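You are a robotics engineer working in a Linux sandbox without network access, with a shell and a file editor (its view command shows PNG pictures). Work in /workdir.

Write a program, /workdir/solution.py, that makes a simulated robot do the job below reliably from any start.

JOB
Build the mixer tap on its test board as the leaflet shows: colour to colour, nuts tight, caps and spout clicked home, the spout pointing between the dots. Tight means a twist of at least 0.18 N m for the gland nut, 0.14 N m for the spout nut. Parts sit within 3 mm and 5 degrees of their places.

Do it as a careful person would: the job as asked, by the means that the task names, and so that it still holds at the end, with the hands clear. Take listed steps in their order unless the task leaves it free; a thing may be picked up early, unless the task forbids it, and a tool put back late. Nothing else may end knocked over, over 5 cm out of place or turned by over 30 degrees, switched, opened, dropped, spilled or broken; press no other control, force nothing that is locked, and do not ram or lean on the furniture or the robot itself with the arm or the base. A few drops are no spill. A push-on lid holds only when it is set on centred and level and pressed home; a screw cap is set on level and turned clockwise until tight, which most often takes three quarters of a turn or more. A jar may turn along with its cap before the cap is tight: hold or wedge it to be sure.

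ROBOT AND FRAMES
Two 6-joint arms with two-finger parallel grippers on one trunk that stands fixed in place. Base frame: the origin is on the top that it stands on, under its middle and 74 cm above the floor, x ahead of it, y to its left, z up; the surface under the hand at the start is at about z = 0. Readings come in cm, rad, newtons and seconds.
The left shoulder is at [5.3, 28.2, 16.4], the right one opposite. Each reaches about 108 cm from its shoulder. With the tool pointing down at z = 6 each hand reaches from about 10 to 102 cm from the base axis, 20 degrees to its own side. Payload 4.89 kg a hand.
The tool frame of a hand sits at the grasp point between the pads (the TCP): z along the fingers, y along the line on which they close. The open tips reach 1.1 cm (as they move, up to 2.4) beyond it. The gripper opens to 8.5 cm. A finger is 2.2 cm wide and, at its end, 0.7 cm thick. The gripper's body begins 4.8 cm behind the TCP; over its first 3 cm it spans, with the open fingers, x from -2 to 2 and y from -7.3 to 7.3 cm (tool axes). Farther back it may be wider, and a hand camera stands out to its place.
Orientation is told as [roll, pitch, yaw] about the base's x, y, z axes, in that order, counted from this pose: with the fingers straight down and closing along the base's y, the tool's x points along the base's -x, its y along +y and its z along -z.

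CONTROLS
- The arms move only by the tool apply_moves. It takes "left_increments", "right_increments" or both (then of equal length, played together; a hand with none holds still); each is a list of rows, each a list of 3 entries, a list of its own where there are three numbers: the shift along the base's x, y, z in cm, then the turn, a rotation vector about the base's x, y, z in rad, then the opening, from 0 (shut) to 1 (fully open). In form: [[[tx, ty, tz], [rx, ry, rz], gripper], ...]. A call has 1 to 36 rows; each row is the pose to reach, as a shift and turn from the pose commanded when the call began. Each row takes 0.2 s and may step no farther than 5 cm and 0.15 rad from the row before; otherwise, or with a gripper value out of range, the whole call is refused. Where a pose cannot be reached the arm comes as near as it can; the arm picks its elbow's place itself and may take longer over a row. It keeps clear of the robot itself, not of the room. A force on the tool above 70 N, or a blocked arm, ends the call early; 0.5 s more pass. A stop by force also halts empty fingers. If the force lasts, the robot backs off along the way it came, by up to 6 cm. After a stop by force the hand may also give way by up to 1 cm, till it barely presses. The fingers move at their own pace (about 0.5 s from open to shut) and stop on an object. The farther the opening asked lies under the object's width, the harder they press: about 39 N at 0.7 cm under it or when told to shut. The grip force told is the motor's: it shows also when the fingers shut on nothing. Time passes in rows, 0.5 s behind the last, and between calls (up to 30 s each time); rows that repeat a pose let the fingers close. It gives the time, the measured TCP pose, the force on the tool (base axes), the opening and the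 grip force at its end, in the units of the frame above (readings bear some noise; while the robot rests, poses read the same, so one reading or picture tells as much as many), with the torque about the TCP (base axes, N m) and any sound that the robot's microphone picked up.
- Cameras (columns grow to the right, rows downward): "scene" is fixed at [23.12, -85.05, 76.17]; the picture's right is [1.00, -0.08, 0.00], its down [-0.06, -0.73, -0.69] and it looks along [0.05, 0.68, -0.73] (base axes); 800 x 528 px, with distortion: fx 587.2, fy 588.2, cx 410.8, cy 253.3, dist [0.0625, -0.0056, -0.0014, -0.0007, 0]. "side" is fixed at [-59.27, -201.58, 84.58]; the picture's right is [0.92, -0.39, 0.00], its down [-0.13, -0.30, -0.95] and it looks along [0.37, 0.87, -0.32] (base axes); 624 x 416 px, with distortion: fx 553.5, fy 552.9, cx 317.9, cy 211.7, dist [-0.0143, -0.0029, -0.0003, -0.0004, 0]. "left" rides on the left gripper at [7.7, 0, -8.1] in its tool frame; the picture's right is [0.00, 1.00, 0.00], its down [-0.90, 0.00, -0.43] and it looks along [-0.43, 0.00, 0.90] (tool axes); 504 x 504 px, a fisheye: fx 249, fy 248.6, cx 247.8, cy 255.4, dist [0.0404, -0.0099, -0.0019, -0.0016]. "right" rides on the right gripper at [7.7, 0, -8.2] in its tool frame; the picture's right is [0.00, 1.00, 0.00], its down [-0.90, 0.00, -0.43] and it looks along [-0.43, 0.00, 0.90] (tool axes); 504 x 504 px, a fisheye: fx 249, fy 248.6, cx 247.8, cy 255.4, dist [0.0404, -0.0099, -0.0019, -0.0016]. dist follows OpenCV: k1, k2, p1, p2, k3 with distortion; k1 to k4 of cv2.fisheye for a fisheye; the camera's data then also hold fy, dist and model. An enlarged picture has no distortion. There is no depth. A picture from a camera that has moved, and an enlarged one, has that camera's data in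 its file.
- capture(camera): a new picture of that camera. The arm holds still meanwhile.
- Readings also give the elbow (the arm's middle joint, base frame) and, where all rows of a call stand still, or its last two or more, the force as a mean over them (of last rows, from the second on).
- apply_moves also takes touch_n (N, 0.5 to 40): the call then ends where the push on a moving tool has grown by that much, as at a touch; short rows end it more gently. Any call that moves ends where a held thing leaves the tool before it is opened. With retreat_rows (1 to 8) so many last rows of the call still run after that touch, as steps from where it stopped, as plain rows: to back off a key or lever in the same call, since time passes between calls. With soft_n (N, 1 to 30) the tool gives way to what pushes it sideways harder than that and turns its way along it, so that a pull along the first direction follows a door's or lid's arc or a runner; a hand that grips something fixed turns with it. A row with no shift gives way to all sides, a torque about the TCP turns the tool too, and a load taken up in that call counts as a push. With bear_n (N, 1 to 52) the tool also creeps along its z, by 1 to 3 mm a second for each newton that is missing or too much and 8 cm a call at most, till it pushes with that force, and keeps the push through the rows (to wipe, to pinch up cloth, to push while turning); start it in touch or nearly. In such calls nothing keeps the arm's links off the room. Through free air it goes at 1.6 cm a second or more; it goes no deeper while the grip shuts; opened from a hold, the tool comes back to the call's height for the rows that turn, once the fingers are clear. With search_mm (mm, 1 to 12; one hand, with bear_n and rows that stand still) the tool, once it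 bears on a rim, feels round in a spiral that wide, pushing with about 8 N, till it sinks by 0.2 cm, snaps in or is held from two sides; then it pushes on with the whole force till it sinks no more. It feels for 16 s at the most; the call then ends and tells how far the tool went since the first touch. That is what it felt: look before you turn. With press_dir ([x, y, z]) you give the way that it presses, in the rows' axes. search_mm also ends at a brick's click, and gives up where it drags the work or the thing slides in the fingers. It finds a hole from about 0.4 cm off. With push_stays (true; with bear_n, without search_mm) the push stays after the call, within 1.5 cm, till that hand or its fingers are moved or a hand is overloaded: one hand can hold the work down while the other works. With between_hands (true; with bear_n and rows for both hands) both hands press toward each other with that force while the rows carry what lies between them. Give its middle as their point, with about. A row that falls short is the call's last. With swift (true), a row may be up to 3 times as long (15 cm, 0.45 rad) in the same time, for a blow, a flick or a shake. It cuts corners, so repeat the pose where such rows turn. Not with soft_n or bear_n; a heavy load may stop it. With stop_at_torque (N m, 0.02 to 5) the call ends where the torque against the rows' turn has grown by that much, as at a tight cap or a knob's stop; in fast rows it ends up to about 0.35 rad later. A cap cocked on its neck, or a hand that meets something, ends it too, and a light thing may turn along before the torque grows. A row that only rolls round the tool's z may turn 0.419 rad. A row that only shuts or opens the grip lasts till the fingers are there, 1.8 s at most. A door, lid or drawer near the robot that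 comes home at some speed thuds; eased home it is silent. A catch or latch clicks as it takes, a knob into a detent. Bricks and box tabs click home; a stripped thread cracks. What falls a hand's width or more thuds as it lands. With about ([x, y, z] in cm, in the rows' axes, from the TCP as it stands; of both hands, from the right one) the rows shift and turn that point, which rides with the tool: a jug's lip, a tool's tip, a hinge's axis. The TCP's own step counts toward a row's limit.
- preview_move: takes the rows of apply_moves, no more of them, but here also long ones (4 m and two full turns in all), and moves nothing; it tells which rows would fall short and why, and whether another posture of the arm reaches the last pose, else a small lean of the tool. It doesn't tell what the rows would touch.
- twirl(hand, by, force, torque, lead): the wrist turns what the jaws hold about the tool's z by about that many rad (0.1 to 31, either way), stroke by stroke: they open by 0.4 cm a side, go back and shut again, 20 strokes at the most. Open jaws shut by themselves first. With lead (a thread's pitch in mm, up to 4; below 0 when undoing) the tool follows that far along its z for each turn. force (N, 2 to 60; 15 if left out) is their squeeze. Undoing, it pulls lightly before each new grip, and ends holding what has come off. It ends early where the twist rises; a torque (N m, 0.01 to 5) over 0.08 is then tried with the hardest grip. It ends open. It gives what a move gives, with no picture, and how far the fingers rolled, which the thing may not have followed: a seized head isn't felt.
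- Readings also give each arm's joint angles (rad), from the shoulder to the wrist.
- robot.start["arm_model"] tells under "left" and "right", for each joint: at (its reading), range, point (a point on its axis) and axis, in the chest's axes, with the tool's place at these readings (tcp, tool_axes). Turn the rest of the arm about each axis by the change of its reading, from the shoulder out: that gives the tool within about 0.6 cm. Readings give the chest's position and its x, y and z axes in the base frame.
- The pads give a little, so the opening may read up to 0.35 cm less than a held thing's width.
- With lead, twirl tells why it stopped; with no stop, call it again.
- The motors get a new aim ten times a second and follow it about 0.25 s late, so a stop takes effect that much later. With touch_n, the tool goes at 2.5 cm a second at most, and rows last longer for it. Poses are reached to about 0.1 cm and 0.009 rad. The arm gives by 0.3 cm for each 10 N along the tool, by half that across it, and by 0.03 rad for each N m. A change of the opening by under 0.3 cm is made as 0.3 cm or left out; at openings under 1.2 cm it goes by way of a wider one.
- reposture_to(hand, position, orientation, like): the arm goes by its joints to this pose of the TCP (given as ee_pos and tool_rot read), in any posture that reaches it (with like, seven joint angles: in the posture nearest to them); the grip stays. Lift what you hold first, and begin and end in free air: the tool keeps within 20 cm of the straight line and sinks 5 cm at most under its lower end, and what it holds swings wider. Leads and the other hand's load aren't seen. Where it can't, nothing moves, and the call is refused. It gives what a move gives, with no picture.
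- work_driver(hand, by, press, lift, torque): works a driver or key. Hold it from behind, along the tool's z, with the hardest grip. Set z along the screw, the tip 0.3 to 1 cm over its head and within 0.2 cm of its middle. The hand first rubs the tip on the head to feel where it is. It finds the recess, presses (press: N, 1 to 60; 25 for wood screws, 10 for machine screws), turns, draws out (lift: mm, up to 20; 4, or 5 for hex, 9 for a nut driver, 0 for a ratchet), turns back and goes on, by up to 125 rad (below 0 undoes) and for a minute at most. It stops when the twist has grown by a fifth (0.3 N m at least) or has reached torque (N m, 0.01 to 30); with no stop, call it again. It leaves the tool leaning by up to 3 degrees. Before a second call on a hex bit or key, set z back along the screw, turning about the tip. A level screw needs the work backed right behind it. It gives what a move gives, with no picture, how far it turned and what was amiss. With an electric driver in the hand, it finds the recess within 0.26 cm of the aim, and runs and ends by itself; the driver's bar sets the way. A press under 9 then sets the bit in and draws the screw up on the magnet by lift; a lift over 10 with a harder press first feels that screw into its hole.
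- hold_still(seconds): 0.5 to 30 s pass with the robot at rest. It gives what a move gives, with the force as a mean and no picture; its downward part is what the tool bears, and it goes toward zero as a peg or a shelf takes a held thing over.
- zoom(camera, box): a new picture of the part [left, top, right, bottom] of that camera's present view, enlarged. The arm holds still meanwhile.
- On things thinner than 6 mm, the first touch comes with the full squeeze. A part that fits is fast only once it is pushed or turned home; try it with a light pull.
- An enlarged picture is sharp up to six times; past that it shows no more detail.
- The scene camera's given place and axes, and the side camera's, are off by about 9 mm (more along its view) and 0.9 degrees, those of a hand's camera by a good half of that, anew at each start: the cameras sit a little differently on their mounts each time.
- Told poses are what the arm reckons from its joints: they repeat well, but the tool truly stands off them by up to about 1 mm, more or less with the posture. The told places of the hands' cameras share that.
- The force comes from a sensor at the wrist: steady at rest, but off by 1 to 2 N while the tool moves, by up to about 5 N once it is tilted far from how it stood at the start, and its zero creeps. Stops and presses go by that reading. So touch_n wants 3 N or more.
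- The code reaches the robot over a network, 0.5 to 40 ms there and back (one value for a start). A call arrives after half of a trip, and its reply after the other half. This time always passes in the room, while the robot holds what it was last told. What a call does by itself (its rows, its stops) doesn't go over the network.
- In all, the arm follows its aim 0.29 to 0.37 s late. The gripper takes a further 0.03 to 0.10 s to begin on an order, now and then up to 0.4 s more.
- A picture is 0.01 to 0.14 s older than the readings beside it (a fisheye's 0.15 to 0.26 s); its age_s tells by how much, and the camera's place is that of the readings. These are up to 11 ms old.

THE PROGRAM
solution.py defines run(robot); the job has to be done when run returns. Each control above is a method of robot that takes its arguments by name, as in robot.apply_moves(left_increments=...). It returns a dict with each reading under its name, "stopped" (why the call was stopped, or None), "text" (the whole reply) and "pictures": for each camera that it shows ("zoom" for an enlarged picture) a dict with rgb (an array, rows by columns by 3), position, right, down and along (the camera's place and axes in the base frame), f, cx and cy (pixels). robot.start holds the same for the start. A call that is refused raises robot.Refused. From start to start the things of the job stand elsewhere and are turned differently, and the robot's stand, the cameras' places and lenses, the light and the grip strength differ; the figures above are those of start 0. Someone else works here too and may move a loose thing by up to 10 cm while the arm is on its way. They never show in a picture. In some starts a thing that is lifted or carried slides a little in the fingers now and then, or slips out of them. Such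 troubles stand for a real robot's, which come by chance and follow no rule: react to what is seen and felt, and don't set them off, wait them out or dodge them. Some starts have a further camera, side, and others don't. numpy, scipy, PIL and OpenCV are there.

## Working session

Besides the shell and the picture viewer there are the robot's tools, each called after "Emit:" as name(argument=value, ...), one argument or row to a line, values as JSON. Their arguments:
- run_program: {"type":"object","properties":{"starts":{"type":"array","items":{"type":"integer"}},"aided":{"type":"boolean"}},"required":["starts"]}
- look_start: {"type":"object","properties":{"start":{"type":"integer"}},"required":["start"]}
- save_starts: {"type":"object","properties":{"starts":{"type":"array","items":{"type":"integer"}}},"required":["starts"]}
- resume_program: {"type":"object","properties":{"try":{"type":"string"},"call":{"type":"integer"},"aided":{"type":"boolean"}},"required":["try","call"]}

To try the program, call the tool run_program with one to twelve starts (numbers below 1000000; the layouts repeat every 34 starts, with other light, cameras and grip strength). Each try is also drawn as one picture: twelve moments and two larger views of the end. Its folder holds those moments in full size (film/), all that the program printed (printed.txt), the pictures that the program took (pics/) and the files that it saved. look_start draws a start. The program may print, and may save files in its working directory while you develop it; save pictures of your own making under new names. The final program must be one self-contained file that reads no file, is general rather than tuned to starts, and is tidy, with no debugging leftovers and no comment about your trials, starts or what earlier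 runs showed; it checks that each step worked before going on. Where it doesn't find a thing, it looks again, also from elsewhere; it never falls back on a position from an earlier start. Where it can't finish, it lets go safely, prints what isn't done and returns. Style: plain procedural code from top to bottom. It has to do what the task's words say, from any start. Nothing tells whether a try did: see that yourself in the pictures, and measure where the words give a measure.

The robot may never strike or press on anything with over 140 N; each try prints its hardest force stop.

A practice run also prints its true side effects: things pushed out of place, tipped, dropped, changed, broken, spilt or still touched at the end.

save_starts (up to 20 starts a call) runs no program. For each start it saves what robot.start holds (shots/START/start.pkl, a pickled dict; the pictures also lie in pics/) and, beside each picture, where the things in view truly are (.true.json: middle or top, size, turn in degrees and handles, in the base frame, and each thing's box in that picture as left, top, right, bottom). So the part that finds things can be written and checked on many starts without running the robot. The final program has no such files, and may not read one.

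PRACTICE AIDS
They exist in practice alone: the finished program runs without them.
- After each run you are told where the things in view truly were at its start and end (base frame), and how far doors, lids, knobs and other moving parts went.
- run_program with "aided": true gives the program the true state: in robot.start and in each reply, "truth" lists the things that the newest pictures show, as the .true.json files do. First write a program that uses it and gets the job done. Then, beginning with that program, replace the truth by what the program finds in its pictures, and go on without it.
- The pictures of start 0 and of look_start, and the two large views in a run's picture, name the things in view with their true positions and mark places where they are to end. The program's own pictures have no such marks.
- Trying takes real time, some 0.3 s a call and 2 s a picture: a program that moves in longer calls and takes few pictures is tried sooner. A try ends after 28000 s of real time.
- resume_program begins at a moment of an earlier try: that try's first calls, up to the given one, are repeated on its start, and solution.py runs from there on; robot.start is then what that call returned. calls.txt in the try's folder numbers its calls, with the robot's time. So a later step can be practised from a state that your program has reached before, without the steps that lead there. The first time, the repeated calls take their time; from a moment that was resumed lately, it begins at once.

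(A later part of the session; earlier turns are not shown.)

```bash
cd /workdir && cat src/d_plan.py src/e_move.py
```

```text
# ---------------------------------------------------------------- arms, obstacles and paths

UPPER_ARM, FOREARM, WRIST_AHEAD, WRIST_INWARD, TOOL_LENGTH = 42.5, 39.2, 10.0, 13.4, 24.2


def shoulder(hand):
    return np.array([6.0, 42.0 * SIDE[hand], 16.4])


def polar(hand, pose):
    """A tool pose as (wrist radius, azimuth of the arm, wrist height, pitch, roll, yaw) in the arm's plane."""
    wrist = pose[0] - TOOL_LENGTH * pose[1][:, 2] - shoulder(hand)
    radius = max(length(wrist[:2]), WRIST_INWARD)
    azimuth = wrap(heading(wrist) + SIDE[hand] * np.arcsin(WRIST_INWARD / radius))
    angles = Rotation.from_matrix(turn(-azimuth * Z) @ pose[1] @ DOWN).as_euler("YXZ")
    return np.r_[radius, azimuth, wrist[2], angles]


def arm_points(hand, path):
    """For rows of polar coordinates: elbow, forearm end, wrist, TCP, tool axes, inward direction, reachability."""
    radius, azimuth, height, pitch, _, yaw = path.T[:, :, None]
    ahead = np.cos(azimuth) * X + np.sin(azimuth) * Y
    inward = SIDE[hand] * np.cross(ahead, Z)
    out = np.sqrt(radius ** 2 - WRIST_INWARD ** 2)
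    wrist = shoulder(hand) + out * ahead + WRIST_INWARD * inward + height * Z
    out, height = out - WRIST_AHEAD * np.cos(pitch), height + WRIST_AHEAD * np.sin(pitch)
    bend = np.arccos(np.clip((out ** 2 + height ** 2 - UPPER_ARM ** 2 - FOREARM ** 2) / (2 * UPPER_ARM * FOREARM), -1, 1))
    lift = np.arctan2(out, height) - np.arctan2(FOREARM * np.sin(bend), UPPER_ARM + FOREARM * np.cos(bend))
    elbow = shoulder(hand) + UPPER_ARM * (np.sin(lift) * ahead + np.cos(lift) * Z)
    axes = turn(azimuth * Z) @ Rotation.from_euler("YXZ", path[:, 3:]).as_matrix() @ DOWN
    within = (bend > 0.3) & (bend < 2.82) & (abs(azimuth) < 2.93) & (abs(yaw) < 3.02) & (radius > 21.3)
    return elbow, shoulder(hand) + out * ahead + height * Z, wrist, wrist + TOOL_LENGTH * axes[:, :, 2], axes, inward, within


def gripper_balls(gap):
    """Balls (x, y, z, radius) that cover fingers, gripper, camera and wrist, in the tool frame."""
    side, tip = gap / 2, tip_reach(gap)
    half = [(x, side + 0.35, tip - 0.38, 0.38) for x in (-0.75, 0, 0.75)]
    half += [(x, side + 0.68, tip - back, 0.68) for x in (-0.5, 0.5) for back in (1.2, 2.2, 3.2)]
    half += [(0, side + 1.9, tip - 4.9, 1.5), (0, 3.7 + 0.58 * side, -4.6 - 0.45 * side, 1.7),
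             (0, 4.7 + 0.2 * side, -6.3 - 0.56 * side, 1.9), (7.9, 1.0, -9.7, 2.5)]
    middle = [(0, 0, -7.5, 2.7), (-3.8, 0, -9.7, 2.6)] + [(0, 0, z, 4.4) for z in (-11, -15, -19, -23, -26.5)]
    return np.vstack([half, np.array(half) * [1, -1, 1, 1], middle])


def arm_balls(hand, path, gap):
    """Balls that cover the upper arm, the forearm and the hand with its load, for each row of the path."""
    elbow, end, wrist, tcp, axes, inward, _ = arm_points(hand, path)
    root = shoulder(hand) + 0 * elbow

    def link(start, stop, radius, count):
        centres = np.linspace(start, stop, count, axis=1)
        return np.dstack([centres, np.full(centres.shape[:2], radius)])

    rim = [4.2 * (np.cos(angle) * Z + np.sin(angle) * np.cross(Z, inward)) for angle in np.arange(5) * PI / 5]
    upper = np.hstack([link(root + 7 * inward, root + 14 * inward, 7.5, 3),
                       *(link(root + 18 * inward - spoke, root + 18 * inward + spoke, 3.4, 2) for spoke in rim),
                       link(root + 13.8 * inward, elbow + 13.8 * inward, 5.6, 10),
                       link(elbow + inward, elbow + 15 * inward, 7.0, 3)])
    fore = np.hstack([link(elbow + 0.7 * inward, end + 0.7 * inward, np.linspace(5.6, 7.3, 10), 10),
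                      link(end - 1.5 * inward, end + WRIST_INWARD * inward, 5.2, 4),
                      link(1.2 * (end + WRIST_INWARD * inward) - 0.2 * wrist, wrist, 4.7, 3)])
    local = np.vstack([gripper_balls(gap), S["load"][hand]])
    tool = np.dstack([tcp[:, None] + local[:, :3] @ axes.transpose(0, 2, 1), np.tile(local[:, 3], (len(path), 1))])
    return upper, fore, tool


def solid(centre, half=(0, 0, 0), axes=EYE, rim=0.0, ball=0.0):
    """An obstacle: a box, grown by rim about its z axis (a cylinder) and by ball all round."""
    return np.r_[centre, half, rim, ball, np.ravel(axes)]


def solids_of(shape, pose):
    """Two cylinders for each piece of the shape: its widest part and what stands on that."""
    solids = []
    for piece in shape:
        radii, heights = piece["profile"].T
        waist = heights[radii > 0.7 * radii.max()].max()
        origin, axes = chain(pose, piece["pose"])
        for low, high in ((heights.min(), waist), (waist, heights.max())):
            if high > low:
                radius = radii[heights > low].max()
                solids.append(solid(origin + axes[:, 2] * (low + high) / 2, (0, 0, (high - low) / 2), axes, radius))
    return solids


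def balls_of(cylinders):
    """Balls that fill the cylinders: a row for a slim one, a ring for a flat one."""
    balls = []
    for cylinder in cylinders:
        half, rim = cylinder[5:7]
        places = ([turn(k * PI / 4 * Z)[:, 0] * (rim - half) for k in range(8)] if half < 0.9 * rim
                  else np.linspace((rim - half) * Z, (half - rim) * Z, int(half / rim) + 2))
        balls += [np.r_[cylinder[:3] + cylinder[8:].reshape(3, 3) @ place, min(half, rim)] for place in places]
    return np.array(balls)


def gaps(balls, solids):
    """The free distance from each ball to the nearest solid."""
    solids = np.array(solids)
    flat = balls.reshape(-1, 4)
    bound = length(solids[:, 3:6]) + solids[:, 6] + solids[:, 7]
    i, j = np.nonzero(cdist(flat[:, :3], solids[:, :3]) - flat[:, 3:] - bound < 4)
    beyond = np.maximum(abs(np.einsum("nk,nkl->nl", flat[i, :3] - solids[j, :3], solids[j, 8:].reshape(-1, 3, 3)))
                        - solids[j, 3:6], 0)
    apart = np.hypot(np.maximum(length(beyond[:, :2]) - solids[j, 6], 0), beyond[:, 2]) - solids[j, 7] - flat[i, 3]
    nearest = np.full(len(flat), 4.0)
    np.minimum.at(nearest, i, apart)
    return nearest.reshape(balls.shape[:-1])


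def obstacles(hand, but=(), parking=None):
    """Everything this hand has to keep clear of, but for the given things; the other hand where it is, or parked."""
    other = OTHER[hand]
    solids = [solid(shoulder(h) * [1, 1, 0] + z * Z, (0, 0, z), rim=rim, ball=ball)
              for h in SIDE for z, rim, ball in ((1.9, 5.3, 4.6), (10.0, 2.5, 5.3))]
    solids += [solid((0, 0, 4), (0, 0, 4), rim=5.5), solid((-2, 0, 10), (8, 0, 0), ball=3.5),
               solid((-7, 0, 42), (0, 0, 33), turn(-0.25 * Y), ball=3.5)]
    balls = np.hstack(arm_balls(other, polar(other, parking or S["aim"][other])[None], S["gap"][other]))[0]
    solids += [solid(ball[:3], ball=ball[3] + 0.3) for ball in balls]
    for thing in S["things"] + S["missed"]:
        if not any(thing is spared for spared in but) and thing is not S["held"][hand]:
            solids += solids_of(thing["shape"], thing["pose"])
    return solids + S["fixtures"]


def without_base(hand, solids):
    solids = np.array(solids)
    return solids[length(solids[:, :2] - shoulder(hand)[:2]) > 1]


def clearance(hand, path, gap, solids):
    """The least free distance around the arm for each row of the path; below zero where it can't be taken."""
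    upper, fore, tool = arm_balls(hand, path, gap)
    moving = np.hstack([fore, tool])
    free = np.minimum(gaps(moving, solids).min(1), gaps(upper, without_base(hand, solids)).min(1))
    own = np.array([(cdist(a[:, :3], b[:, :3]) - a[:, 3:] - b[:, 3]).min() for a, b in zip(tool, upper)])
    moving = moving[:, :moving.shape[1] - len(S["load"][hand])]
    table = np.where(moving[..., 3] > 1, moving[..., 2] - moving[..., 3], 4).min(1)
    return np.where(arm_points(hand, path)[-1][:, 0], np.min([free, own - 1.0, table], 0), -9.0)


def pose_clearance(hand, poses, gap, solids):
    return clearance(hand, np.array([polar(hand, pose) for pose in poses]), gap, solids)


def through(waypoints, step):
    """Rows of polar coordinates through the waypoints, about step cm apart at the hand; half that on the way down."""
    rows = []
    for start, stop in zip(waypoints, waypoints[1:]):
        change = abs(stop - start)
        way = length(change[:3] * [1.45, max(start[0], stop[0]) * 1.3, 1 + (stop[2] < start[2])])
        way += TOOL_LENGTH * length(change[3:5])
        spin = abs(stop[1] + stop[5] - start[1] - start[5]) + length(change[3:5]) + change[1] * length(stop[3:5] + start[3:5])
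        count = int(np.ceil(max(way, 32 * spin) / step - 1e-4))
        rows += list(np.linspace(start, stop, count + 1)[1:])
    return np.array(rows or waypoints[-1:])


def can_swing(hand, start, goal, solids):
    """Whether the shoulder's housing, which sticks out sideways, has room to swing from one pose to the other."""
    path = np.linspace(polar(hand, start), polar(hand, goal), 40)
    free = gaps(arm_balls(hand, path, 0)[0][:, :13], without_base(hand, solids)).min(1)
    return free.min() > min(free[0] - 0.1, 0)


def way_out(hand, pose, gap, solids):
    """The polar coordinates of the pose and of a place near it from which the hand is free to rise."""
    room = pose_clearance(hand, [pose], gap, solids)[0]
    for shift in [np.zeros(3), -8 * pose[1][:, 2], *circle(4, 1)[::3], *circle(9, 2)[::3]]:
        way = [polar(hand, shifted(pose, step)) for step in (0, shift, shift + 14 * Z)]
        free = clearance(hand, through(way, 1.5), gap, solids)
        if free.min() > min(room - 0.1, 0.5) and free[-1] > 0.4:
            return way[:2]
    return way[:1]


def climb(point, height):
    """The polar waypoints up to this height of the wrist; a stretched arm has to draw in on the way."""
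    reach = np.sqrt((UPPER_ARM + FOREARM - 2) ** 2 - height ** 2) + 8
    if point[0] < reach or height < point[2] + 12:
        return [np.r_[point[:2], height, point[3:]]]
    return [np.r_[point[:2], point[2] + 12, point[3:]], np.r_[reach, point[1], height, point[3:]]]


def routes(hand, start, goal, gap, solids):
    """Yields the polar waypoints of clear ways between two poses (out, up, across, down, in), the shortest first.
    A load stays low for as long as it can, so that it hasn't far to fall."""
    solids = solids + [solid(-5 * Z, (300, 300, 5.6))]
    ends = pose_clearance(hand, [start, goal], gap, solids)
    if ends[1] < 0 or not can_swing(hand, start, goal, solids):
        return
    out, back = (way_out(hand, pose, gap, solids) for pose in (start, goal))
    ways = [[out[0], back[0]]] if length(goal[0] - start[0]) < 8 else []
    for radius in (None, 38, 55, 27):
        for rise in (0, 2, 4, 7, 11, 16, 22, 30):
            height = min(max(out[-1][2], back[-1][2]) + rise, 56)
            up, down = (climb(end, height) for end in (out[-1], back[-1]))
            detour = [np.r_[radius, point[1:]] for point in (up[-1], down[-1])] if radius else []
            ways.append([*out, *up, *detour, *down[::-1], *back[::-1]])

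    def clear(way, wanted):
        free = clearance(hand, through(way, 2.0), gap, solids)
        ramp = 0.2 * wanted * np.arange(len(free)) - 0.1
        return (free >= np.minimum(np.minimum(ends[0] + ramp, ends[1] + ramp[::-1]), wanted)).all()

    for wanted in (1.0, 0.2):
        for way in ways:
            if clear(way, wanted):
                lower = lowered(way, len(out)) if S["held"][hand] and len(way) > 2 else ()
                yield from islice((one for one in lower if clear(one, 1.0)), 1)
                yield way


def lowered(way, top):
    """Yields the way with its first climb, which ends at waypoint top, put off till later."""
    for share in (0.9, 0.75, 0.6, 0.45, 0.3):
        for height in way[top - 1][2] + np.array([1.5, 5.0]):
            later = way[top] + share * (way[top + 1] - way[top])
            if height < later[2]:
                yield [*way[:top], *(np.r_[point[:2], height, point[3:]] for point in (way[top], later)),
                       later, *way[top + 1:]]


# ---------------------------------------------------------------- moving and looking

SETTLE = 6  # rows at rest before the wrist stands still enough for a picture
PARKINGS = (2.4, 2.88, 2.0, 1.6, 1.2, 0.8, 0.4)  # the angles by which an idle arm may be swung outward


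def act(control, **arguments):
    reply = getattr(S["robot"], control)(**arguments)
    if "left_ee_pos" in reply:
        S["reading"] = reply
    S["heard"] += reply.get("heard") or ""
    S["slipped"] |= "left the tool" in (reply.get("stopped") or "")
    return reply


def told_pose(hand):
    axes = Rotation.from_euler("xyz", S["reading"][hand + "_tool_rot"]).as_matrix() @ DOWN
    return np.array(S["reading"][hand + "_ee_pos"], float), axes


def told_camera(shot):
    axes = Rotation.from_matrix(np.transpose([shot["right"], shot["down"], shot["along"]])).as_matrix()
    return np.array(shot["position"], float), axes


def force(hand):
    return np.array(S["reading"][hand + "_ft_force"], float)


def finger_gap(hand):
    return S["reading"][hand + "_finger_gap"]


def rows_for(hand, poses):
    place, axes = S["aim"][hand]
    rows, before = [], np.zeros(3)
    for goal, goal_axes in poses:
        spin = rotvec(goal_axes @ axes.T)
        before = min((spin + laps * 2 * PI * unit(spin) for laps in (0, -1, 1)), key=lambda v: length(v - before))
        rows.append([(goal - place).tolist(), before.tolist(), float(np.clip(S["jaws"][hand] / 8.5, 0, 1))])
    return {hand + "_increments": rows}


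def follow(hand, poses, settle=2, **options):
    """Takes the tool through the poses, one a row, and lets it settle. Tells whether it came through unhindered."""
    for first in range(0, len(poses), 22):
        part = poses[first:first + 22] + poses[-1:] * (settle if first + 22 >= len(poses) else 0)
        reply = act("apply_moves", **rows_for(hand, part), **options)
        if reply["stopped"] and "row's line" in reply["stopped"]:
            line = unit(part[-1][0] - S["aim"][hand][0])
            S["aim"][hand] = shifted(part[-1], line * ((told_pose(hand)[0] - part[-1][0]) @ line))
            return False
        if reply["stopped"] or any("out of reach" in key for key in reply):
            S["aim"][hand] = told_pose(hand)
            return False
        S["aim"][hand] = part[-1]
    if settle >= SETTLE:
        S["aim"][hand] = blend(S["aim"][hand], told_pose(hand), 0.25)
    return True


def straight(hand, goal, step=3.0, **options):
    start = S["aim"][hand]
    count = int(max(length(goal[0] - start[0]) / step, length(rotvec(goal[1] @ start[1].T)) / 0.13)) + 1
    return follow(hand, [blend(start, goal, (row + 1) / count) for row in range(count)], **options)


def rise(hand, height, step=3.0, **options):
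    return straight(hand, shifted(S["aim"][hand], height * Z), step, **options)


def push(hand, stop, limit):
    """Pushes down step by step, giving way sideways, till something snaps, the push reaches the limit or the TCP is
    well under the height stop. Eases off again and gives how far over that height it ended."""
    rest, snaps = force(hand), S["heard"].count("snap")
    for _ in range(40):
        give = np.clip(0.012 * (force(hand) - rest), -0.1, 0.1) * [1, 1, 0]
        moved = straight(hand, shifted(S["aim"][hand], give - 0.25 * Z), 0.13, settle=0)
        height = told_pose(hand)[0][2]
        if not moved or (force(hand) - rest)[2] > limit or height < stop - 0.3 or S["heard"].count("snap") > snaps:
            break
    rise(hand, max(height - S["aim"][hand][0][2] - 0.05, 0), 0.3)
    return told_pose(hand)[0][2] - stop


def set_jaws(hand, gap):
    S["jaws"][hand] = gap
    follow(hand, [S["aim"][hand]] * 2)
    S["gap"][hand] = finger_gap(hand)
    if length(told_pose(hand)[0] - S["aim"][hand][0]) > 0.15:
        S["aim"][hand] = told_pose(hand)


def way_to(hand, goal, *onward):
    """The poses of a clear way to the goal that the arm can follow, and go on from to the onward poses; or None."""
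    for waypoints in islice(routes(hand, S["aim"][hand], goal, S["gap"][hand], obstacles(hand)), 12):
        poses = list(zip(*arm_points(hand, through(waypoints, 3.6))[3:5]))
        some = poses[::-(len(poses) // 28 + 1)][::-1]
        shortfall = act("preview_move", **rows_for(hand, some + list(onward))).get(hand + " hand would fall short")
        if not shortfall:
            return poses
        row = min(int(re.search(r"\d+", shortfall)[0]), len(some))
        if length(some[row - 1][0] - goal[0]) < 6:
            break
    return None


def travel(hand, goal, *onward):
    """Takes the hand to a pose by a clear way, if it can go on to the onward poses. Tells whether it got there."""
    poses = way_to(hand, goal, *onward)
    return poses is not None and follow(hand, poses, SETTLE)


def look(hand, point, half):
    """An enlarged picture from the hand's camera that shows half cm around the point."""
    eye, axes = chain(S["aim"][hand], S["mount"][hand])
    lens = S["lens"][hand]
    centre = (point - eye) @ axes
    right = unit(np.cross(Y, centre))
    down = unit(np.cross(centre, right))
    rays = unit(centre + half * np.array([right, -right, down, -down]))
    angle = np.arccos(rays[:, 2:])
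    angle = angle * (1 + lens["dist"][0] * angle ** 2 + lens["dist"][1] * angle ** 4)
    pixels = unit(rays[:, :2]) * angle * lens["f"] + [lens["cx"], lens["cy"]]
    size = np.clip(np.ptp(pixels, axis=0).max() / 2, 42, 200)
    middle = np.clip(pixels.mean(0), size, 504 - size)
    box = np.r_[middle - size, middle + size].round().astype(int).tolist()
    shot = act("zoom", camera=hand, box=box)["pictures"]["zoom"]
    return {"rgb": np.asarray(shot["rgb"]), "f": shot["f"], "centre": np.array([shot["cx"], shot["cy"]]),
            "hand": hand, "told": told_camera(shot), "tool": told_pose(hand), "gap": S["gap"][hand],
            "at": np.array(point), "half": half, "edges": {}}


def upright(yaw):
    return turn(yaw * Z) @ DOWN


def uprights_at(hand, point):
    """Axes with the fingers straight down for work at this point: as the hand is turned now, and some easy ones."""
    now = heading(S["aim"][hand][1][:, 1]) - PI / 2
    return [upright(yaw) for yaw in (now, *(polar(hand, (point, DOWN))[1] + np.array([0, 1.5, -1.5, 2.8, -2.8])))]


def eye_at(hand, eye, axes):
    """The tool pose with these axes that puts the hand's camera at the given place."""
    return eye - axes @ S["mount"][hand][0], axes


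def swung_to(hand, radius, azimuth):
    """The pose high over the table with the arm swung outward by this angle."""
    tcp, axes = arm_points(hand, np.array([[radius, azimuth * SIDE[hand], 45.8, 0, 0, 0]]))[3:5]
    return tcp[0], axes[0]


def parkings(hand):
    """Yields the poses out of the way that this hand can get to, the handiest first."""
    for azimuth in PARKINGS:
        pose = swung_to(hand, 40, azimuth)
        if next(routes(hand, S["aim"][hand], pose, S["gap"][hand], obstacles(hand)), None):
            yield pose


def park(hand, poses=None):
    """Takes the hand to the first of the poses that it can get to. Tells whether there was one."""
    return any(length(pose[0] - S["aim"][hand][0]) < 1 or travel(hand, pose) for pose in poses or parkings(hand))


def look_down_on(hand, point, half, axes):
    """A picture from straight over the point, or from as near that as the hand can go, with the tool turned much
    like these axes if it can be. None if the hand can't get near."""
    stances = [upright(heading(-axes[:, 0])), axes] + uprights_at(hand, point)
    for asides in (((0, 0), (3, 0)), ((2, 5), (2, -5), (8, 6), (8, -6), (14, 0))):
        for stance, aside, height in product(stances, asides, (13.2, 16, 20, 26)):
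            eye = point + max(height, 2 * half) * Z + upright(heading(-stance[:, 0])) @ np.r_[aside, 0]
            pose = eye_at(hand, eye, stance)
            if (unit(point - eye) @ stance @ S["mount"][hand][1][:, 2] > 0.64
                    and pose_clearance(hand, [pose], S["gap"][hand], obstacles(hand))[0] > 0.5 and travel(hand, pose)):
                return look(hand, point, half)
    return None


def views_of(hand, point, half, count):
    """Up to so many pictures of the point: one from above, the others aslant from different sides."""
    above = look_down_on(hand, point, half, uprights_at(hand, point)[0])
    pictures, start = [above] if above else [], S["aim"][hand]
    steps = circle(max(6.5, half), 0)[[2, 18, 10, 22, 6, 14, 0, 4, 8, 12, 16, 20]] @ start[1].T
    for step in np.vstack([steps + Z, 1.3 * steps + 8 * Z]):
        if not 0 < len(pictures) < count:
            break
        pose = shifted(start, step)
        if min(length((picture["tool"][0] - pose[0])[:2]) for picture in pictures) > 6 and travel(hand, pose):
            picture = look(hand, point, half)
            if in_sight(picture, point + circle(0.4 * half, 0)).mean() > 0.7:
                pictures.append(picture)
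    return pictures
```

```bash
cd /workdir && cat src/f_find.py src/f_survey.py
```

```text
# ---------------------------------------------------------------- finding things

# the circles (radius, height) by which each standing thing is first noticed from above
RINGS = {
    "board": [(1.2, 5.0), (0.5, 6.4)], "stand": [(2.6, 3.3)],
    "wall rose": [(2.8, 0.9), (1.8, 1.5), (1.3, 1.5)], "union seal": [(1.2, 0.8), (0.77, 0.8)],
    "mixer body": [(1.9, 5.3), (1.56, 6.2), (1.3, 6.2)], "cartridge": [(1.1, 3.0), (0.7, 4.4)],
    "gland nut": [(1.87, 1.5), (0.82, 1.5)], "spout bush": [(1.18, 3.1), (0.98, 3.1)],
    "spout ring": [(1.57, 0.8), (1.27, 0.8)], "spout nut": [(1.97, 2.0), (1.0, 2.0)],
    "valve cover": [(2.3, 0.9), (1.3, 2.0), (0.77, 2.0)], "cross lever": [(1.08, 1.8), (0.52, 1.8)],
    "index cap": [(0.95, 0.9)],
}
# the colours that each thing may show on circles (radius, height); the first is taken as its own
SWATCHES = {
    "board": [(0.95, 5.0, "brass"), (3.0, BOARD_TOP, "grey")], "stand": [(2.0, 3.3, "grey")],
    "wall rose": [(1.55, 1.5, "grey black")], "union seal": [(1.0, 0.8, "black")],
    "mixer body": [(1.42, 6.2, "brass wood")], "cartridge": [(1.0, 2.6, "red blue"), (0.2, 6.8, "brass wood")],
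    "gland nut": [(1.35, 1.45, "brass")], "spout bush": [(1.08, 3.1, "brass")],
    "spout ring": [(1.41, 0.7, "green")], "spout nut": [(1.5, 2.0, "grey black")],
    "valve cover": [(1.03, 2.0, "grey black")], "cross lever": [(0.8, 1.8, "grey black")],
    "index cap": [(0.7, 1.1, "red blue"), (0.25, 1.1, "red blue")],
}
# red less green and green less blue, as shares of the brightness
HUES = {"red": (0.56, 0.1), "blue": (-0.12, -0.28), "green": (-0.48, 0.42), "brass": (0.18, 0.4),
        "wood": (0.15, 0.25), "grey": (0.02, 0.05)}
GRAIN = 1 / 12  # cm for each pixel of a view from above


def colours_at(picture, pose, points):
    """The names of the colours that the picture shows at these points of a thing."""
    shades = sample(picture["rgb"], project(picture, points @ pose[1].T + pose[0])[None])[0].astype(float)
    hues = -np.diff(shades) / (shades.max(1, keepdims=True) + 10)
    names = np.array(list(HUES))[cdist(hues, list(HUES.values())).argmin(1)]
    dark = shades.max(1) < 0.5 * np.median(picture["rgb"][::8, ::8].max(2))
    return np.where((names == "grey") & dark, "black", names).tolist()


def colour_at(picture, pose, points):
    names = colours_at(picture, pose, points)
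    return max(names, key=names.count)


def band_votes(picture, pose):
    """Above zero where the mixer body shows its blue band along its x axis and its red one against it."""
    eye, votes = chain(inverse(pose), camera(picture))[0], 0
    for end in (1, -1):
        band = np.vstack([circle(1.92, z) for z in (2.4, 2.6, 2.8)])
        facing = (band * [1, 1, 0]) @ (eye - end * SPAN * X) > 1.92 ** 2
        names = np.array(colours_at(picture, pose, band + end * SPAN * X))[facing]
        votes += end * (sum(names == "blue") - sum(names == "red"))
    return votes


def ring_map(field, radius):
    """How well a circle of this radius fits about each pixel of an edge field."""
    reach = int(radius / GRAIN) + 3
    y, x = np.mgrid[-reach:reach + 1, -reach:reach + 1]
    band = np.exp(-(np.hypot(x, y) - radius / GRAIN) ** 2)
    waves = np.cos(2 * np.arctan2(y, x)), np.sin(2 * np.arctan2(y, x))
    return sum(cv2.filter2D(field[..., i] / (field[..., 2] + 20), -1, band * waves[i] / band.sum()) for i in (0, 1))


def candidates(picture, kinds):
    """Yields (kind, place) wherever the picture shows the circles of one of these kinds."""
    size = int(2.3 * picture["half"] / GRAIN)
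    corner = picture["at"][:2] - size * GRAIN / 2
    square = np.float32([(0, 0), (size, 0), (size, size), (0, size)])
    fields = {}
    for height in {z for kind in kinds for _, z in RINGS[kind]}:
        pixels = project(picture, np.c_[corner + square * GRAIN, np.full(4, height)])
        view = cv2.warpPerspective(picture["rgb"], cv2.getPerspectiveTransform(np.float32(pixels), square),
                                   (size, size), borderMode=cv2.BORDER_REPLICATE)
        fields[height] = edge_field(view, 0.8)
    for kind in kinds:
        fits = np.mean([ring_map(fields[z], radius) for radius, z in RINGS[kind]], 0)
        peaks = np.argwhere((fits == cv2.dilate(fits, np.ones((25, 25)))) & (fits > 0.33))
        for row, column in sorted(peaks, key=lambda peak: -fits[tuple(peak)])[:12]:
            yield kind, np.r_[corner + GRAIN * np.array([column, row]), 0]


def sightings(picture, kinds):
    """The things of these kinds that the picture seems to show."""
    found = []
    for kind, place in candidates(picture, kinds):
        shape, pose = SHAPES[kind], (place, EYE)
        swatches = SWATCHES[kind] + [(RINGS[kind][0][0] + 1.5, 0, "wood brass")] * (kind != "board")
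        colours = [colour_at(picture, pose, circle(radius, z)) for radius, z, _ in swatches]
        if (in_sight(picture, place + circle(*RINGS[kind][0])).mean() < 0.8
                or any(colour not in allowed for colour, (_, _, allowed) in zip(colours, swatches))):
            continue
        if len(shape) > 1:
            pose = refine(shape, spin_match(shape, pose, picture), [picture], turns=(Z,))[0]
        pose, fit = slide_match(shape, pose, picture, 0.3)
        if kind == "mixer body" and band_votes(picture, pose) < 0:
            pose = chain(pose, HALF_TURN)
        if fit > 0.55:
            found.append({"kind": kind, "shape": shape, "pose": pose, "colour": colours[0], "fit": fit,
                          "eye": camera(picture)[0], "proof": (fit - 0.4) * len(outline(shape, pose, picture)[0]) ** 0.5})
    return found


def hidden(eye, point, solids):
    """Whether the line of sight through the point down to the table meets one of the solids."""
    line = np.linspace(eye + (point - eye) * eye[2] / (eye[2] - point[2]), eye, 150)
    return bool(solids) and gaps(np.c_[line, np.full(len(line), 0.5)], solids).min() < 0


def add_things(found):
    """Adds the sightings, the surest first, that nothing already known accounts for."""
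    for thing in sorted(found, key=lambda thing: -thing["proof"]):
        solids = S["fixtures"] + [one for known in S["things"] for one in solids_of(known["shape"], known["pose"])]
        if not hidden(thing["eye"], thing["pose"][0] + RINGS[thing["kind"]][0][1] * Z, solids):
            S["things"].append(thing)


# ---------------------------------------------------------------- surveying the table

STANDPOINTS = [(34, 1.27), (44, 0.17), (55, -0.51), (62, -1.09)]  # radius and azimuth of the arm
MORE_STANDPOINTS = [(28, 2.3), (50, 1.0), (58, 0.4), (28, 0.5), (60, -0.1), (32, -0.6), (74, -0.8), (48, -1.2)]


def begin(robot):
    S.update(robot=robot, reading=robot.start, heard="", slipped=False)
    S.update(things=[], missed=[], fixtures=[], board=None, leaflet=None)
    S.update({key: {} for key in ("aim", "mount", "fix", "lens", "gap", "jaws", "load", "held")})
    for hand in SIDE:
        shot = robot.start["pictures"][hand]
        S["aim"][hand] = told_pose(hand)
        S["mount"][hand] = chain(inverse(told_pose(hand)), told_camera(shot))
        S["fix"][hand] = np.zeros(3), EYE
        S["lens"][hand] = {key: shot[key] for key in ("f", "cx", "cy", "dist")}
        S["gap"][hand] = S["jaws"][hand] = finger_gap(hand)
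        S["load"][hand], S["held"][hand] = np.zeros((0, 4)), None


def known(kind):
    return [thing for thing in S["things"] if thing["kind"] == kind]


def forget(thing):
    S["things"] = [other for other in S["things"] if other is not thing]


def spout_on(picture, foot, reach):
    """The spout, if the picture shows it standing within reach of this foot; else None."""
    shape = SHAPES["spout"]
    poses = [spin_match(shape, (foot + shift, EYE), picture) for shift in [0, *circle(0.7 * reach, 0)[::6]]]
    pose, fit = max((slide_match(shape, pose, picture, reach) for pose in poses), key=lambda match: match[1])
    return {"kind": "spout", "shape": shape, "pose": pose, "colour": None, "fit": fit} if fit > 0.35 else None


def find_spout(hand, pictures):
    """Looks for the spout on each thing in the pictures that seems to be its stand. Notes both and gives the spout."""
    for stand in [stand for picture in pictures for stand in sightings(picture, ["stand"])]:
        spout = spout_on(look(hand, stand["pose"][0] + 12 * Z, 15), stand["pose"][0] + STAND_FLOOR * Z, 0.8)
        if spout:
            S["things"] = [thing for thing in S["things"] if thing["kind"] != "stand"] + [stand, spout]
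            return spout
    return None


def scan(hand):
    """Four pictures of the table round the point under the hand's camera."""
    eye = chain(S["aim"][hand], S["mount"][hand])[0]
    pictures = [look(hand, np.r_[eye[:2], 1] + S["aim"][hand][1] @ [x, y, 0], 14) for x in (-11, 11) for y in (-12, 12)]
    if not known("spout"):
        find_spout(hand, pictures)
    return pictures


def note_parts(pictures):
    add_things([thing for picture in pictures for thing in sightings(picture, list(RINGS)[2:])])


def calibrate(hand, union):
    """Finds how the hand's camera sits on its mount, from views of a union on all sides. Tells whether it did."""
    azimuth = polar(hand, (union[0], DOWN))[1]
    mark, pictures = union[0] + 3.9 * Z, []
    for yaw, offset in [(-2.2, (0, 0, -15)), (-2.2, (7.8, 0, -14)), (-0.75, (4, 5, -15)), (-0.75, (0, 0, -27)),
                        (0.75, (7.8, 0, -23)), (0.75, (4, -5, -15)), (2.2, (0, 0, -15)), (2.2, (7.8, 0, -14))]:
        axes = upright(azimuth + yaw)
        if travel(hand, eye_at(hand, mark + axes @ offset, axes)):
            pictures.append(look(hand, mark, 3.8))

    def misses(guess, views):
        S["fix"][hand] = guess[:3], turn(guess[3:6])
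        return np.r_[np.ravel([project(picture, np.r_[guess[6:], mark[2]]) - pixel for picture, pixel in views]),
                     guess[:3] / 2, guess[3:6] * 10]

    guess = np.r_[np.zeros(6), mark[:2]]
    for reach, heights in ((3.0, np.arange(-2.4, 2.5, 0.8)), (0.5, (-0.4, 0, 0.4)), (0.3, (0,))):
        views = []
        for picture in pictures:
            pose, fit = max((slide_match(SHAPES["union"], (np.r_[guess[6:], BOARD_TOP + z], EYE), picture, reach)
                             for z in heights), key=lambda match: match[1])
            if fit > 0.35:
                views.append((picture, project(picture, refine(SHAPES["union"], pose, [picture])[0][0] + 3.9 * Z)))
        if len(views) < 5:
            return False
        guess = least_squares(misses, guess, loss="soft_l1", args=(views,)).x
        spread = misses(guess, views).std()
    mounts = [chain(inverse(picture["tool"]), camera(picture)) for picture in pictures]
    S["mount"][hand] = np.mean([mount[0] for mount in mounts], 0), mounts[0][1]
    return spread < 3


def find_board(hand, rough):
    """Measures the board from above. Its frame has the middle of the tap as origin and the dots toward -x."""
    middle = chain(rough, (-SPAN * Y, EYE))[0]
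    picture = look_down_on(hand, middle + 3 * Z, 12, upright(polar(hand, (middle, DOWN))[1]))
    if picture is None:
        return
    pose = refine(SHAPES["board"], slide_match(SHAPES["board"], rough, picture, 2.0)[0], [picture], turns=(Z,))[0]
    dots = [colour_at(picture, pose, circle(0.5, 0) + dot) for dot in DOTS]
    red = (dots[0] == "red") + (dots[1] == "blue") - (dots[0] == "blue") - (dots[1] == "red")
    if red and slide_match(SHAPES["board"], pose, picture, 0.1)[1] > 0.45:
        S["board"], S["red side"] = chain(pose, (-SPAN * Y, EYE)), np.sign(red)
        S["fixtures"] += [solid(on_board(-0.5, 0, half[2])[0], half, pose[1])
                          for half in ((5.5, 12.5, BOARD_TOP / 2), (1.2, 14.8, 0.3))] + solids_of(SHAPES["board"][:2], pose)


def on_board(x, y, z, yaw=0.0):
    return chain(S["board"], (np.array([x, y, z]), turn(yaw * Z)))


def find_leaflet(hand):
    """Measures the leaflet that stands behind the board. It and all the room behind it are kept clear of."""
    for x, y, z in ((20, 0, 54), (14, 10 * SIDE[hand], 50), (10, 18 * SIDE[hand], 46)):
        eye = on_board(x, y, z)[0]
        if not travel(hand, eye_at(hand, eye, upright(-SIDE[hand] * 0.3))):
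            continue
        picture = look(hand, on_board(30, 0, 14)[0], 36)
        trials = [slide_match(SHAPES["leaflet"], on_board(24, side, 0, yaw), picture, 6)
                  for side in (-6, 6) for yaw in np.arange(-0.21, 0.22, 0.03)]
        pose = refine(SHAPES["leaflet"], max(trials, key=lambda trial: trial[1])[0], [picture], turns=(Z,))[0]
        if slide_match(SHAPES["leaflet"], pose, picture, 0.2)[1] > 0.4:
            S["leaflet"] = pose
            S["fixtures"] += [solid(pose[0] + pose[1] @ [7.4, 0, 13.3], (0.7, 21.5, 15.5), pose[1] @ turn(0.49 * Y)),
                              solid(pose[0] + 70 * X, (50, 200, 200))]
            return


def survey():
    """Finds the board, the leaflet and the parts, and calibrates both hands' cameras. Tells whether that worked."""
    for hand in SIDE:
        rise(hand, 38 - S["aim"][hand][0][2])
        set_jaws(hand, 4)
    for hand in SIDE:
        travel(hand, swung_to(hand, 38, polar(hand, S["aim"][hand])[1] * SIDE[hand]))
        if not known("spout"):
            scan(hand)
    for hand in SIDE:
        park(OTHER[hand])
        pictures = []
        for standpoints in (STANDPOINTS, MORE_STANDPOINTS):
            for standpoint in standpoints:
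                pictures += scan(hand) if travel(hand, swung_to(hand, *standpoint)) else []
            boards = [board for picture in pictures for board in sightings(picture, ["board"])]
            rough = max(boards, key=lambda board: board["proof"])["pose"] if boards else None
            if rough and calibrate(hand, shifted(rough, BOARD_TOP * Z)):
                if not S["board"]:
                    find_board(hand, rough)
                if S["board"]:
                    break
        else:
            return False
        if not S["leaflet"]:
            find_leaflet(hand)
        note_parts(pictures)
    return True


def loose(kind, colour=None):
    return [thing for thing in known(kind) if not thing.get("fitted") and colour in (None, thing["colour"])]
```

```bash
cd /workdir && cat src/c_vision.py; cat dev/t25.py; cat dev/mk.py; cat dev/y1.py dev/z1.py
```

```text
# ---------------------------------------------------------------- measuring in pictures

def camera(picture):
    return chain(picture["told"], S["fix"][picture["hand"]])


def project(picture, points):
    eye, axes = camera(picture)
    seen = (points - eye) @ axes
    return seen[..., :2] / np.maximum(seen[..., 2:], 1e-3) * picture["f"] + picture["centre"]


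def sample(image, pixels):
    """The image's values at an array (m, n, 2) of pixel positions; zero outside it."""
    return cv2.remap(image, np.clip(pixels, -9, 9999).astype(np.float32), None, cv2.INTER_LINEAR)


def edge_field(image, blur):
    """Per pixel, the colour gradient squared: its two double-angle components and its size."""
    smooth = cv2.GaussianBlur(image.astype(np.float32), (0, 0), blur)
    gx, gy = (cv2.Sobel(smooth, -1, i, 1 - i, scale=blur / 8) for i in (1, 0))
    xx, yy, xy = (gx * gx).sum(2), (gy * gy).sum(2), (gx * gy).sum(2)
    return np.dstack([xx - yy, 2 * xy, xx + yy])


def edges_of(picture, blur):
    blur = round(2 * max(blur, 1.0)) / 2
    if blur not in picture["edges"]:
        picture["edges"][blur] = edge_field(picture["rgb"], blur)
    return picture["edges"][blur]


def tip_reach(gap):
    """How far the finger tips stand beyond the TCP at this gap."""
    return 2.42 - 5.715 + np.sqrt(5.715 ** 2 - (gap / 2 - 0.64) ** 2)


def in_sight(picture, points):
    """Which points lie inside the picture and are not behind the gripper."""
    pixels = project(picture, points)
    free = ((pixels > 3) & (pixels < len(picture["rgb"]) - 4)).all(-1)
    eye = S["mount"][picture["hand"]][0]
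    rays = (points - picture["tool"][0]) @ picture["tool"][1] - eye
    for face in (1.2, 0.0, -1.2):
        share = (face - eye[0]) / np.minimum(rays[..., 0], -1e-6)
        wide, deep = abs(eye[1] + share * rays[..., 1]), eye[2] + share * rays[..., 2]
        back = tip_reach(picture["gap"]) + 0.1 - deep
        thick = 1.7 + 1.5 * np.maximum(back - 3.5, 0)
        finger = (back > 0) & (wide > picture["gap"] / 2 - 0.08) & (wide < picture["gap"] / 2 + thick)
        free &= ~((share < 1) & (finger | (deep < -3)))
    return free


def outline(shape, pose, picture, spacing=0.12):
    """Points and directions of the shape's edges that this picture can show."""
    eye = chain(inverse(pose), camera(picture))[0]
    points, tangents = [], []
    for piece in shape:
        origin, axes = piece["pose"]
        view = (eye - origin) @ axes
        for (r, z), (r2, z2) in zip(piece["profile"], np.roll(piece["profile"], -1, 0)):
            if r > 0 and piece["creases"]:
                angle = np.linspace(0, 2 * PI, int(2 * PI * r / spacing) + 4, endpoint=False)
                spoke = np.c_[np.cos(angle), np.sin(angle), 0 * angle]
                points.append((r * spoke + z * Z) @ axes.T + origin)
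                tangents.append(np.cross(Z, spoke) @ axes.T)
            if z2 - z > 0.3 and r > 0:
                grazing = (r + (r2 - r) * (view[2] - z) / (z2 - z)) / (length(view[:2]) + 1e-9)
                for sign in (-1, 1) if abs(grazing) < 1 else ():
                    spoke = turn(Z * (heading(view) + sign * np.arccos(grazing)))[:, 0]
                    line = np.linspace(r * spoke + z * Z, r2 * spoke + z2 * Z, int((z2 - z) / spacing) + 3)
                    points.append(line[1:-1] @ axes.T + origin)
                    tangents.append(unit(line[2:] - line[:-2]) @ axes.T)
    points, tangents = np.vstack(points), np.vstack(tangents)
    steps = np.cumsum(np.linspace(0.06, 0.25, 44))
    rays = points[:, None] + unit(eye - points)[:, None] * steps[:, None]
    visible = in_sight(picture, points @ pose[1].T + pose[0])
    for piece in shape:
        local = (rays[visible] - piece["pose"][0]) @ piece["pose"][1]
        rows, columns = piece["inside"].shape
        row = np.clip(local[..., 2] * 50 + 2.5, 0, rows - 1).astype(int)
        column = np.minimum(np.hypot(local[..., 0], local[..., 1]) * 50 + 0.5, columns - 1).astype(int)
        visible[visible] = ~piece["inside"][row, column].any(1)
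    return points[visible], tangents[visible]


def drawn(picture, pose, points, tangents):
    """Where an outline falls in the picture, and its normals there."""
    pixels = project(picture, points @ pose[1].T + pose[0])
    along = unit(project(picture, (points + 0.01 * tangents) @ pose[1].T + pose[0]) - pixels)
    return pixels, along[:, ::-1] * [1, -1]


def across(field, normals):
    """The part of the sampled edge field that lies across the outline, less the part along it."""
    nx, ny = normals.T
    return field[..., 0] * (nx * nx - ny * ny) + field[..., 1] * 2 * nx * ny


def slide_match(shape, pose, picture, reach, plane=(X, Y)):
    """Slides the shape in a plane to where its outline fits best. Gives that pose and the fit, 0 to 1."""
    scale = picture["f"] / length(pose[0] - camera(picture)[0])
    while True:
        step = max(reach / 14, 1 / scale)
        points, tangents = outline(shape, pose, picture)
        if len(points) < 20:
            return pose, 0.0
        normals = drawn(picture, pose, points, tangents)[1]
        grid = np.arange(-np.ceil(reach / step), np.ceil(reach / step) + 1) * step
        shifts = (grid[:, None, None] * plane[0] + grid[:, None] * plane[1]).reshape(-1, 3)
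        pixels = project(picture, points @ pose[1].T + pose[0] + shifts[:, None])
        field = sample(edges_of(picture, 0.45 * step * scale), pixels)
        fits = (across(field, normals) / (field[..., 2] + 12)).mean(1)
        pose = shifted(pose, shifts[fits.argmax()])
        if step * scale < 1.6:
            return pose, float(fits.max())
        reach = 2.5 * step


def spin_match(shape, pose, picture):
    """Turns the shape about the upright through its origin to where its outline fits best."""
    yaws = np.arange(-PI / 12, PI / 12, 0.015)
    trials = []
    for sector in np.arange(12) * PI / 6:
        points, tangents = outline(shape, (pose[0], turn(sector * Z) @ pose[1]), picture, 0.25)
        for axes in turn((sector + yaws)[:, None] * Z) @ pose[1] if len(points) else ():
            pixels, normals = drawn(picture, (pose[0], axes), points, tangents)
            field = sample(edges_of(picture, 1.5), pixels[None])
            trials.append(((across(field, normals) / (field[..., 2] + 12) - 0.15).sum(), axes))
    return pose[0], max(trials, key=lambda trial: trial[0], default=pose)[1]


def nearest_edges(field, pixels, normals, window):
    """For each outline pixel, the offset along its normal to the edge beside it, and that edge's weight."""
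    offsets = np.arange(-window - 0.5, window + 0.6, 0.5)
    strip = sample(field, pixels + offsets[:, None, None] * normals)
    strength = cv2.GaussianBlur(np.sqrt(np.maximum(across(strip, normals), 0)), (1, 5), 0)
    low, mid, high = strength[:-2], strength[1:-1], strength[2:]
    peaks = mid * ((mid >= low) & (mid > high))
    best = (peaks / (1 + (offsets[1:-1, None] / window * 1.5) ** 2)).argmax(0), np.arange(len(pixels))
    fraction = (high - low)[best] / np.maximum(2 * (2 * mid - low - high)[best], 1e-6)
    return offsets[1:-1][best[0]] + 0.5 * np.clip(fraction, -1, 1), peaks[best] ** 2 / (peaks[best] ** 2 + 30)


def refine(shape, pose, pictures, shifts=(X, Y), turns=(), windows=(5, 3, 2)):
    """Fits the shape's outline to the pictures' edges, free along and about the given directions."""
    freedoms = np.array([np.r_[v, 0, 0, 0] for v in shifts] + [np.r_[0, 0, 0, v] for v in turns])
    fields = [edges_of(picture, 1.0) for picture in pictures]
    for window in windows:
        outlines = [outline(shape, pose, picture, 0.08) for picture in pictures]
        if min(len(points) for points, _ in outlines) < 20:
            return pose, 0.0
        for _ in range(4):
            slopes, errors, weights = [], [], []
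            for picture, field, (points, tangents) in zip(pictures, fields, outlines):
                pixels, normals = drawn(picture, pose, points, tangents)
                error, weight = nearest_edges(field, pixels, normals, window)
                arms = points @ pose[1].T
                moves = freedoms[:, None, :3] + np.cross(freedoms[:, None, 3:], arms)
                slopes.append(((project(picture, pose[0] + arms + 1e-4 * moves) - pixels) * normals).sum(2).T * 1e4)
                errors.append(error)
                weights.append(weight / (1 + (2 * error / window) ** 2))
            slope, error, weight = np.vstack(slopes), np.concatenate(errors), np.concatenate(weights)
            normal = (slope.T * weight) @ slope + 100 * np.eye(len(freedoms))
            change = np.linalg.solve(normal, slope.T @ (weight * error)) @ freedoms
            pose = pose[0] + change[:3], turn(change[3:]) @ pose[1]
    return pose, float(min(weight.mean() for weight in weights))


from t24 import *
loadstate('052_start25','0')
for h in SIDE: S['aim'][h]=swung_to(h,40,2.4)
for k in GRIPS:
  if k=='spout': continue
  for tl in (PI/2,PI):
    if tl>2 and k in EITHER_WAY_UP+('cartridge',): continue
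    t=dict(kind=k,shape=SHAPES[k],pose=resting(SHAPES[k],turn(.4*Z)@turn(tl*X),np.array([42.,-33,0]))); t0=time.time()
    steady=np.arctan2(t["shape"][0]["profile"][1, 0], 0.6 * height_of(t["shape"]))
    for a in (0,.5*steady,.7*steady,.85*steady,PI/2):
        r=next(shifts_of('right',t,a,None),None)
        if r: break
    print(k,round(np.degrees(tl)),'steady',round(np.degrees(steady)),'->',round(np.degrees(a)),r and [round(np.degrees(np.arccos(-p[1][2,2]))) for p in r[:2]],'%.0fs'%(time.time()-t0))
# mk.py [run checkpoint] files...
import sys,glob,pickle,base64
a=sys.argv[1:]; state=''
if a and not a[0].endswith('.py'):
    d=(glob.glob(f'/workdir/runs/{a[0]}') or glob.glob(f'/workdir/runs/{a[0]}*'))[0]; n,b=pickle.load(open(d+'/log.pkl','rb'))['cp'][a[1]]
    state=f'STATE=({n},{base64.b64encode(b)!r})\n'; print('resume',d.split('/')[-1],n); a=a[2:]
s=''.join(open(f).read() for f in sorted(glob.glob('/workdir/src/*.py'))).rstrip()+'\n'
if a: s+=open('/workdir/dev/hook.py').read()+state+''.join(open('/workdir/dev/'+f).read() for f in a)
compile(s,'s','exec'); open('/workdir/solution.py','w').write(s)
_do,_run=do_step,run
def do_step(*st):
    i=STEPS.index(st)
    if i<S.get('step',0): return True
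    S['step']=i; checkpoint(str(i)); DEV['tag']=st[0]; note('STEP',i,*st); r=_do(*st)
    if not r: note('!! FAILED',*st)
    elif i==18: note('ALL DONE'); checkpoint('end')
    return r
if 'STATE' in globals(): begin,survey=restore,lambda:True
def print(*a,**k):
    if 'file' in k: k['file'].write(' '.join(a)+'\n')
    else: __import__('builtins').print(' '.join(a)[:28])
def run(robot):
    try: _run(robot)
    except Exception: note('!! CRASH',traceback.format_exc()[-700:])
    finally: dump()
# fault injection: drop the load part-way along the carry, once for each kind in DROPS
_rng=None
_deliver=deliver
def deliver(hand,thing,seat):
    global _rng
    if _rng is None: _rng=np.random.default_rng(int(abs(S['fix']['left'][0][0])*1e7)+globals().get('SEED',0))
    k=thing['kind']; seen=DEV.setdefault('dropped',set())
    if k in DROPS and S['step'] not in seen and holding(hand) and _rng.random()<DROPS[k]:
        seen.add(S['step'])
        poses=way_to(hand,tool_for(seat,thing['hold'],PLACES[k].entry+1.5))
        if poses:
            n=int(_rng.uniform(0.1,1)*len(poses)); poses=(poses+poses[-1:]*4)[:n+4]
            if len(poses)>20: follow(hand,poses[:-20],0); poses=poses[-20:]
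            rows=rows_for(hand,poses)
            for r in rows[hand+'_increments'][-4:]: r[2]=min(1,(finger_gap(hand)+.7)/8.5)
            act('apply_moves',**rows); S['aim'][hand]=told_pose(hand); S['slipped']=True
            note('!! INJECTED',k,chain(S['aim'][hand],thing['hold'])[0])
    return _deliver(hand,thing,seat)
DROPS={k:.5 for k in GRIPS if k!='spout'}
```

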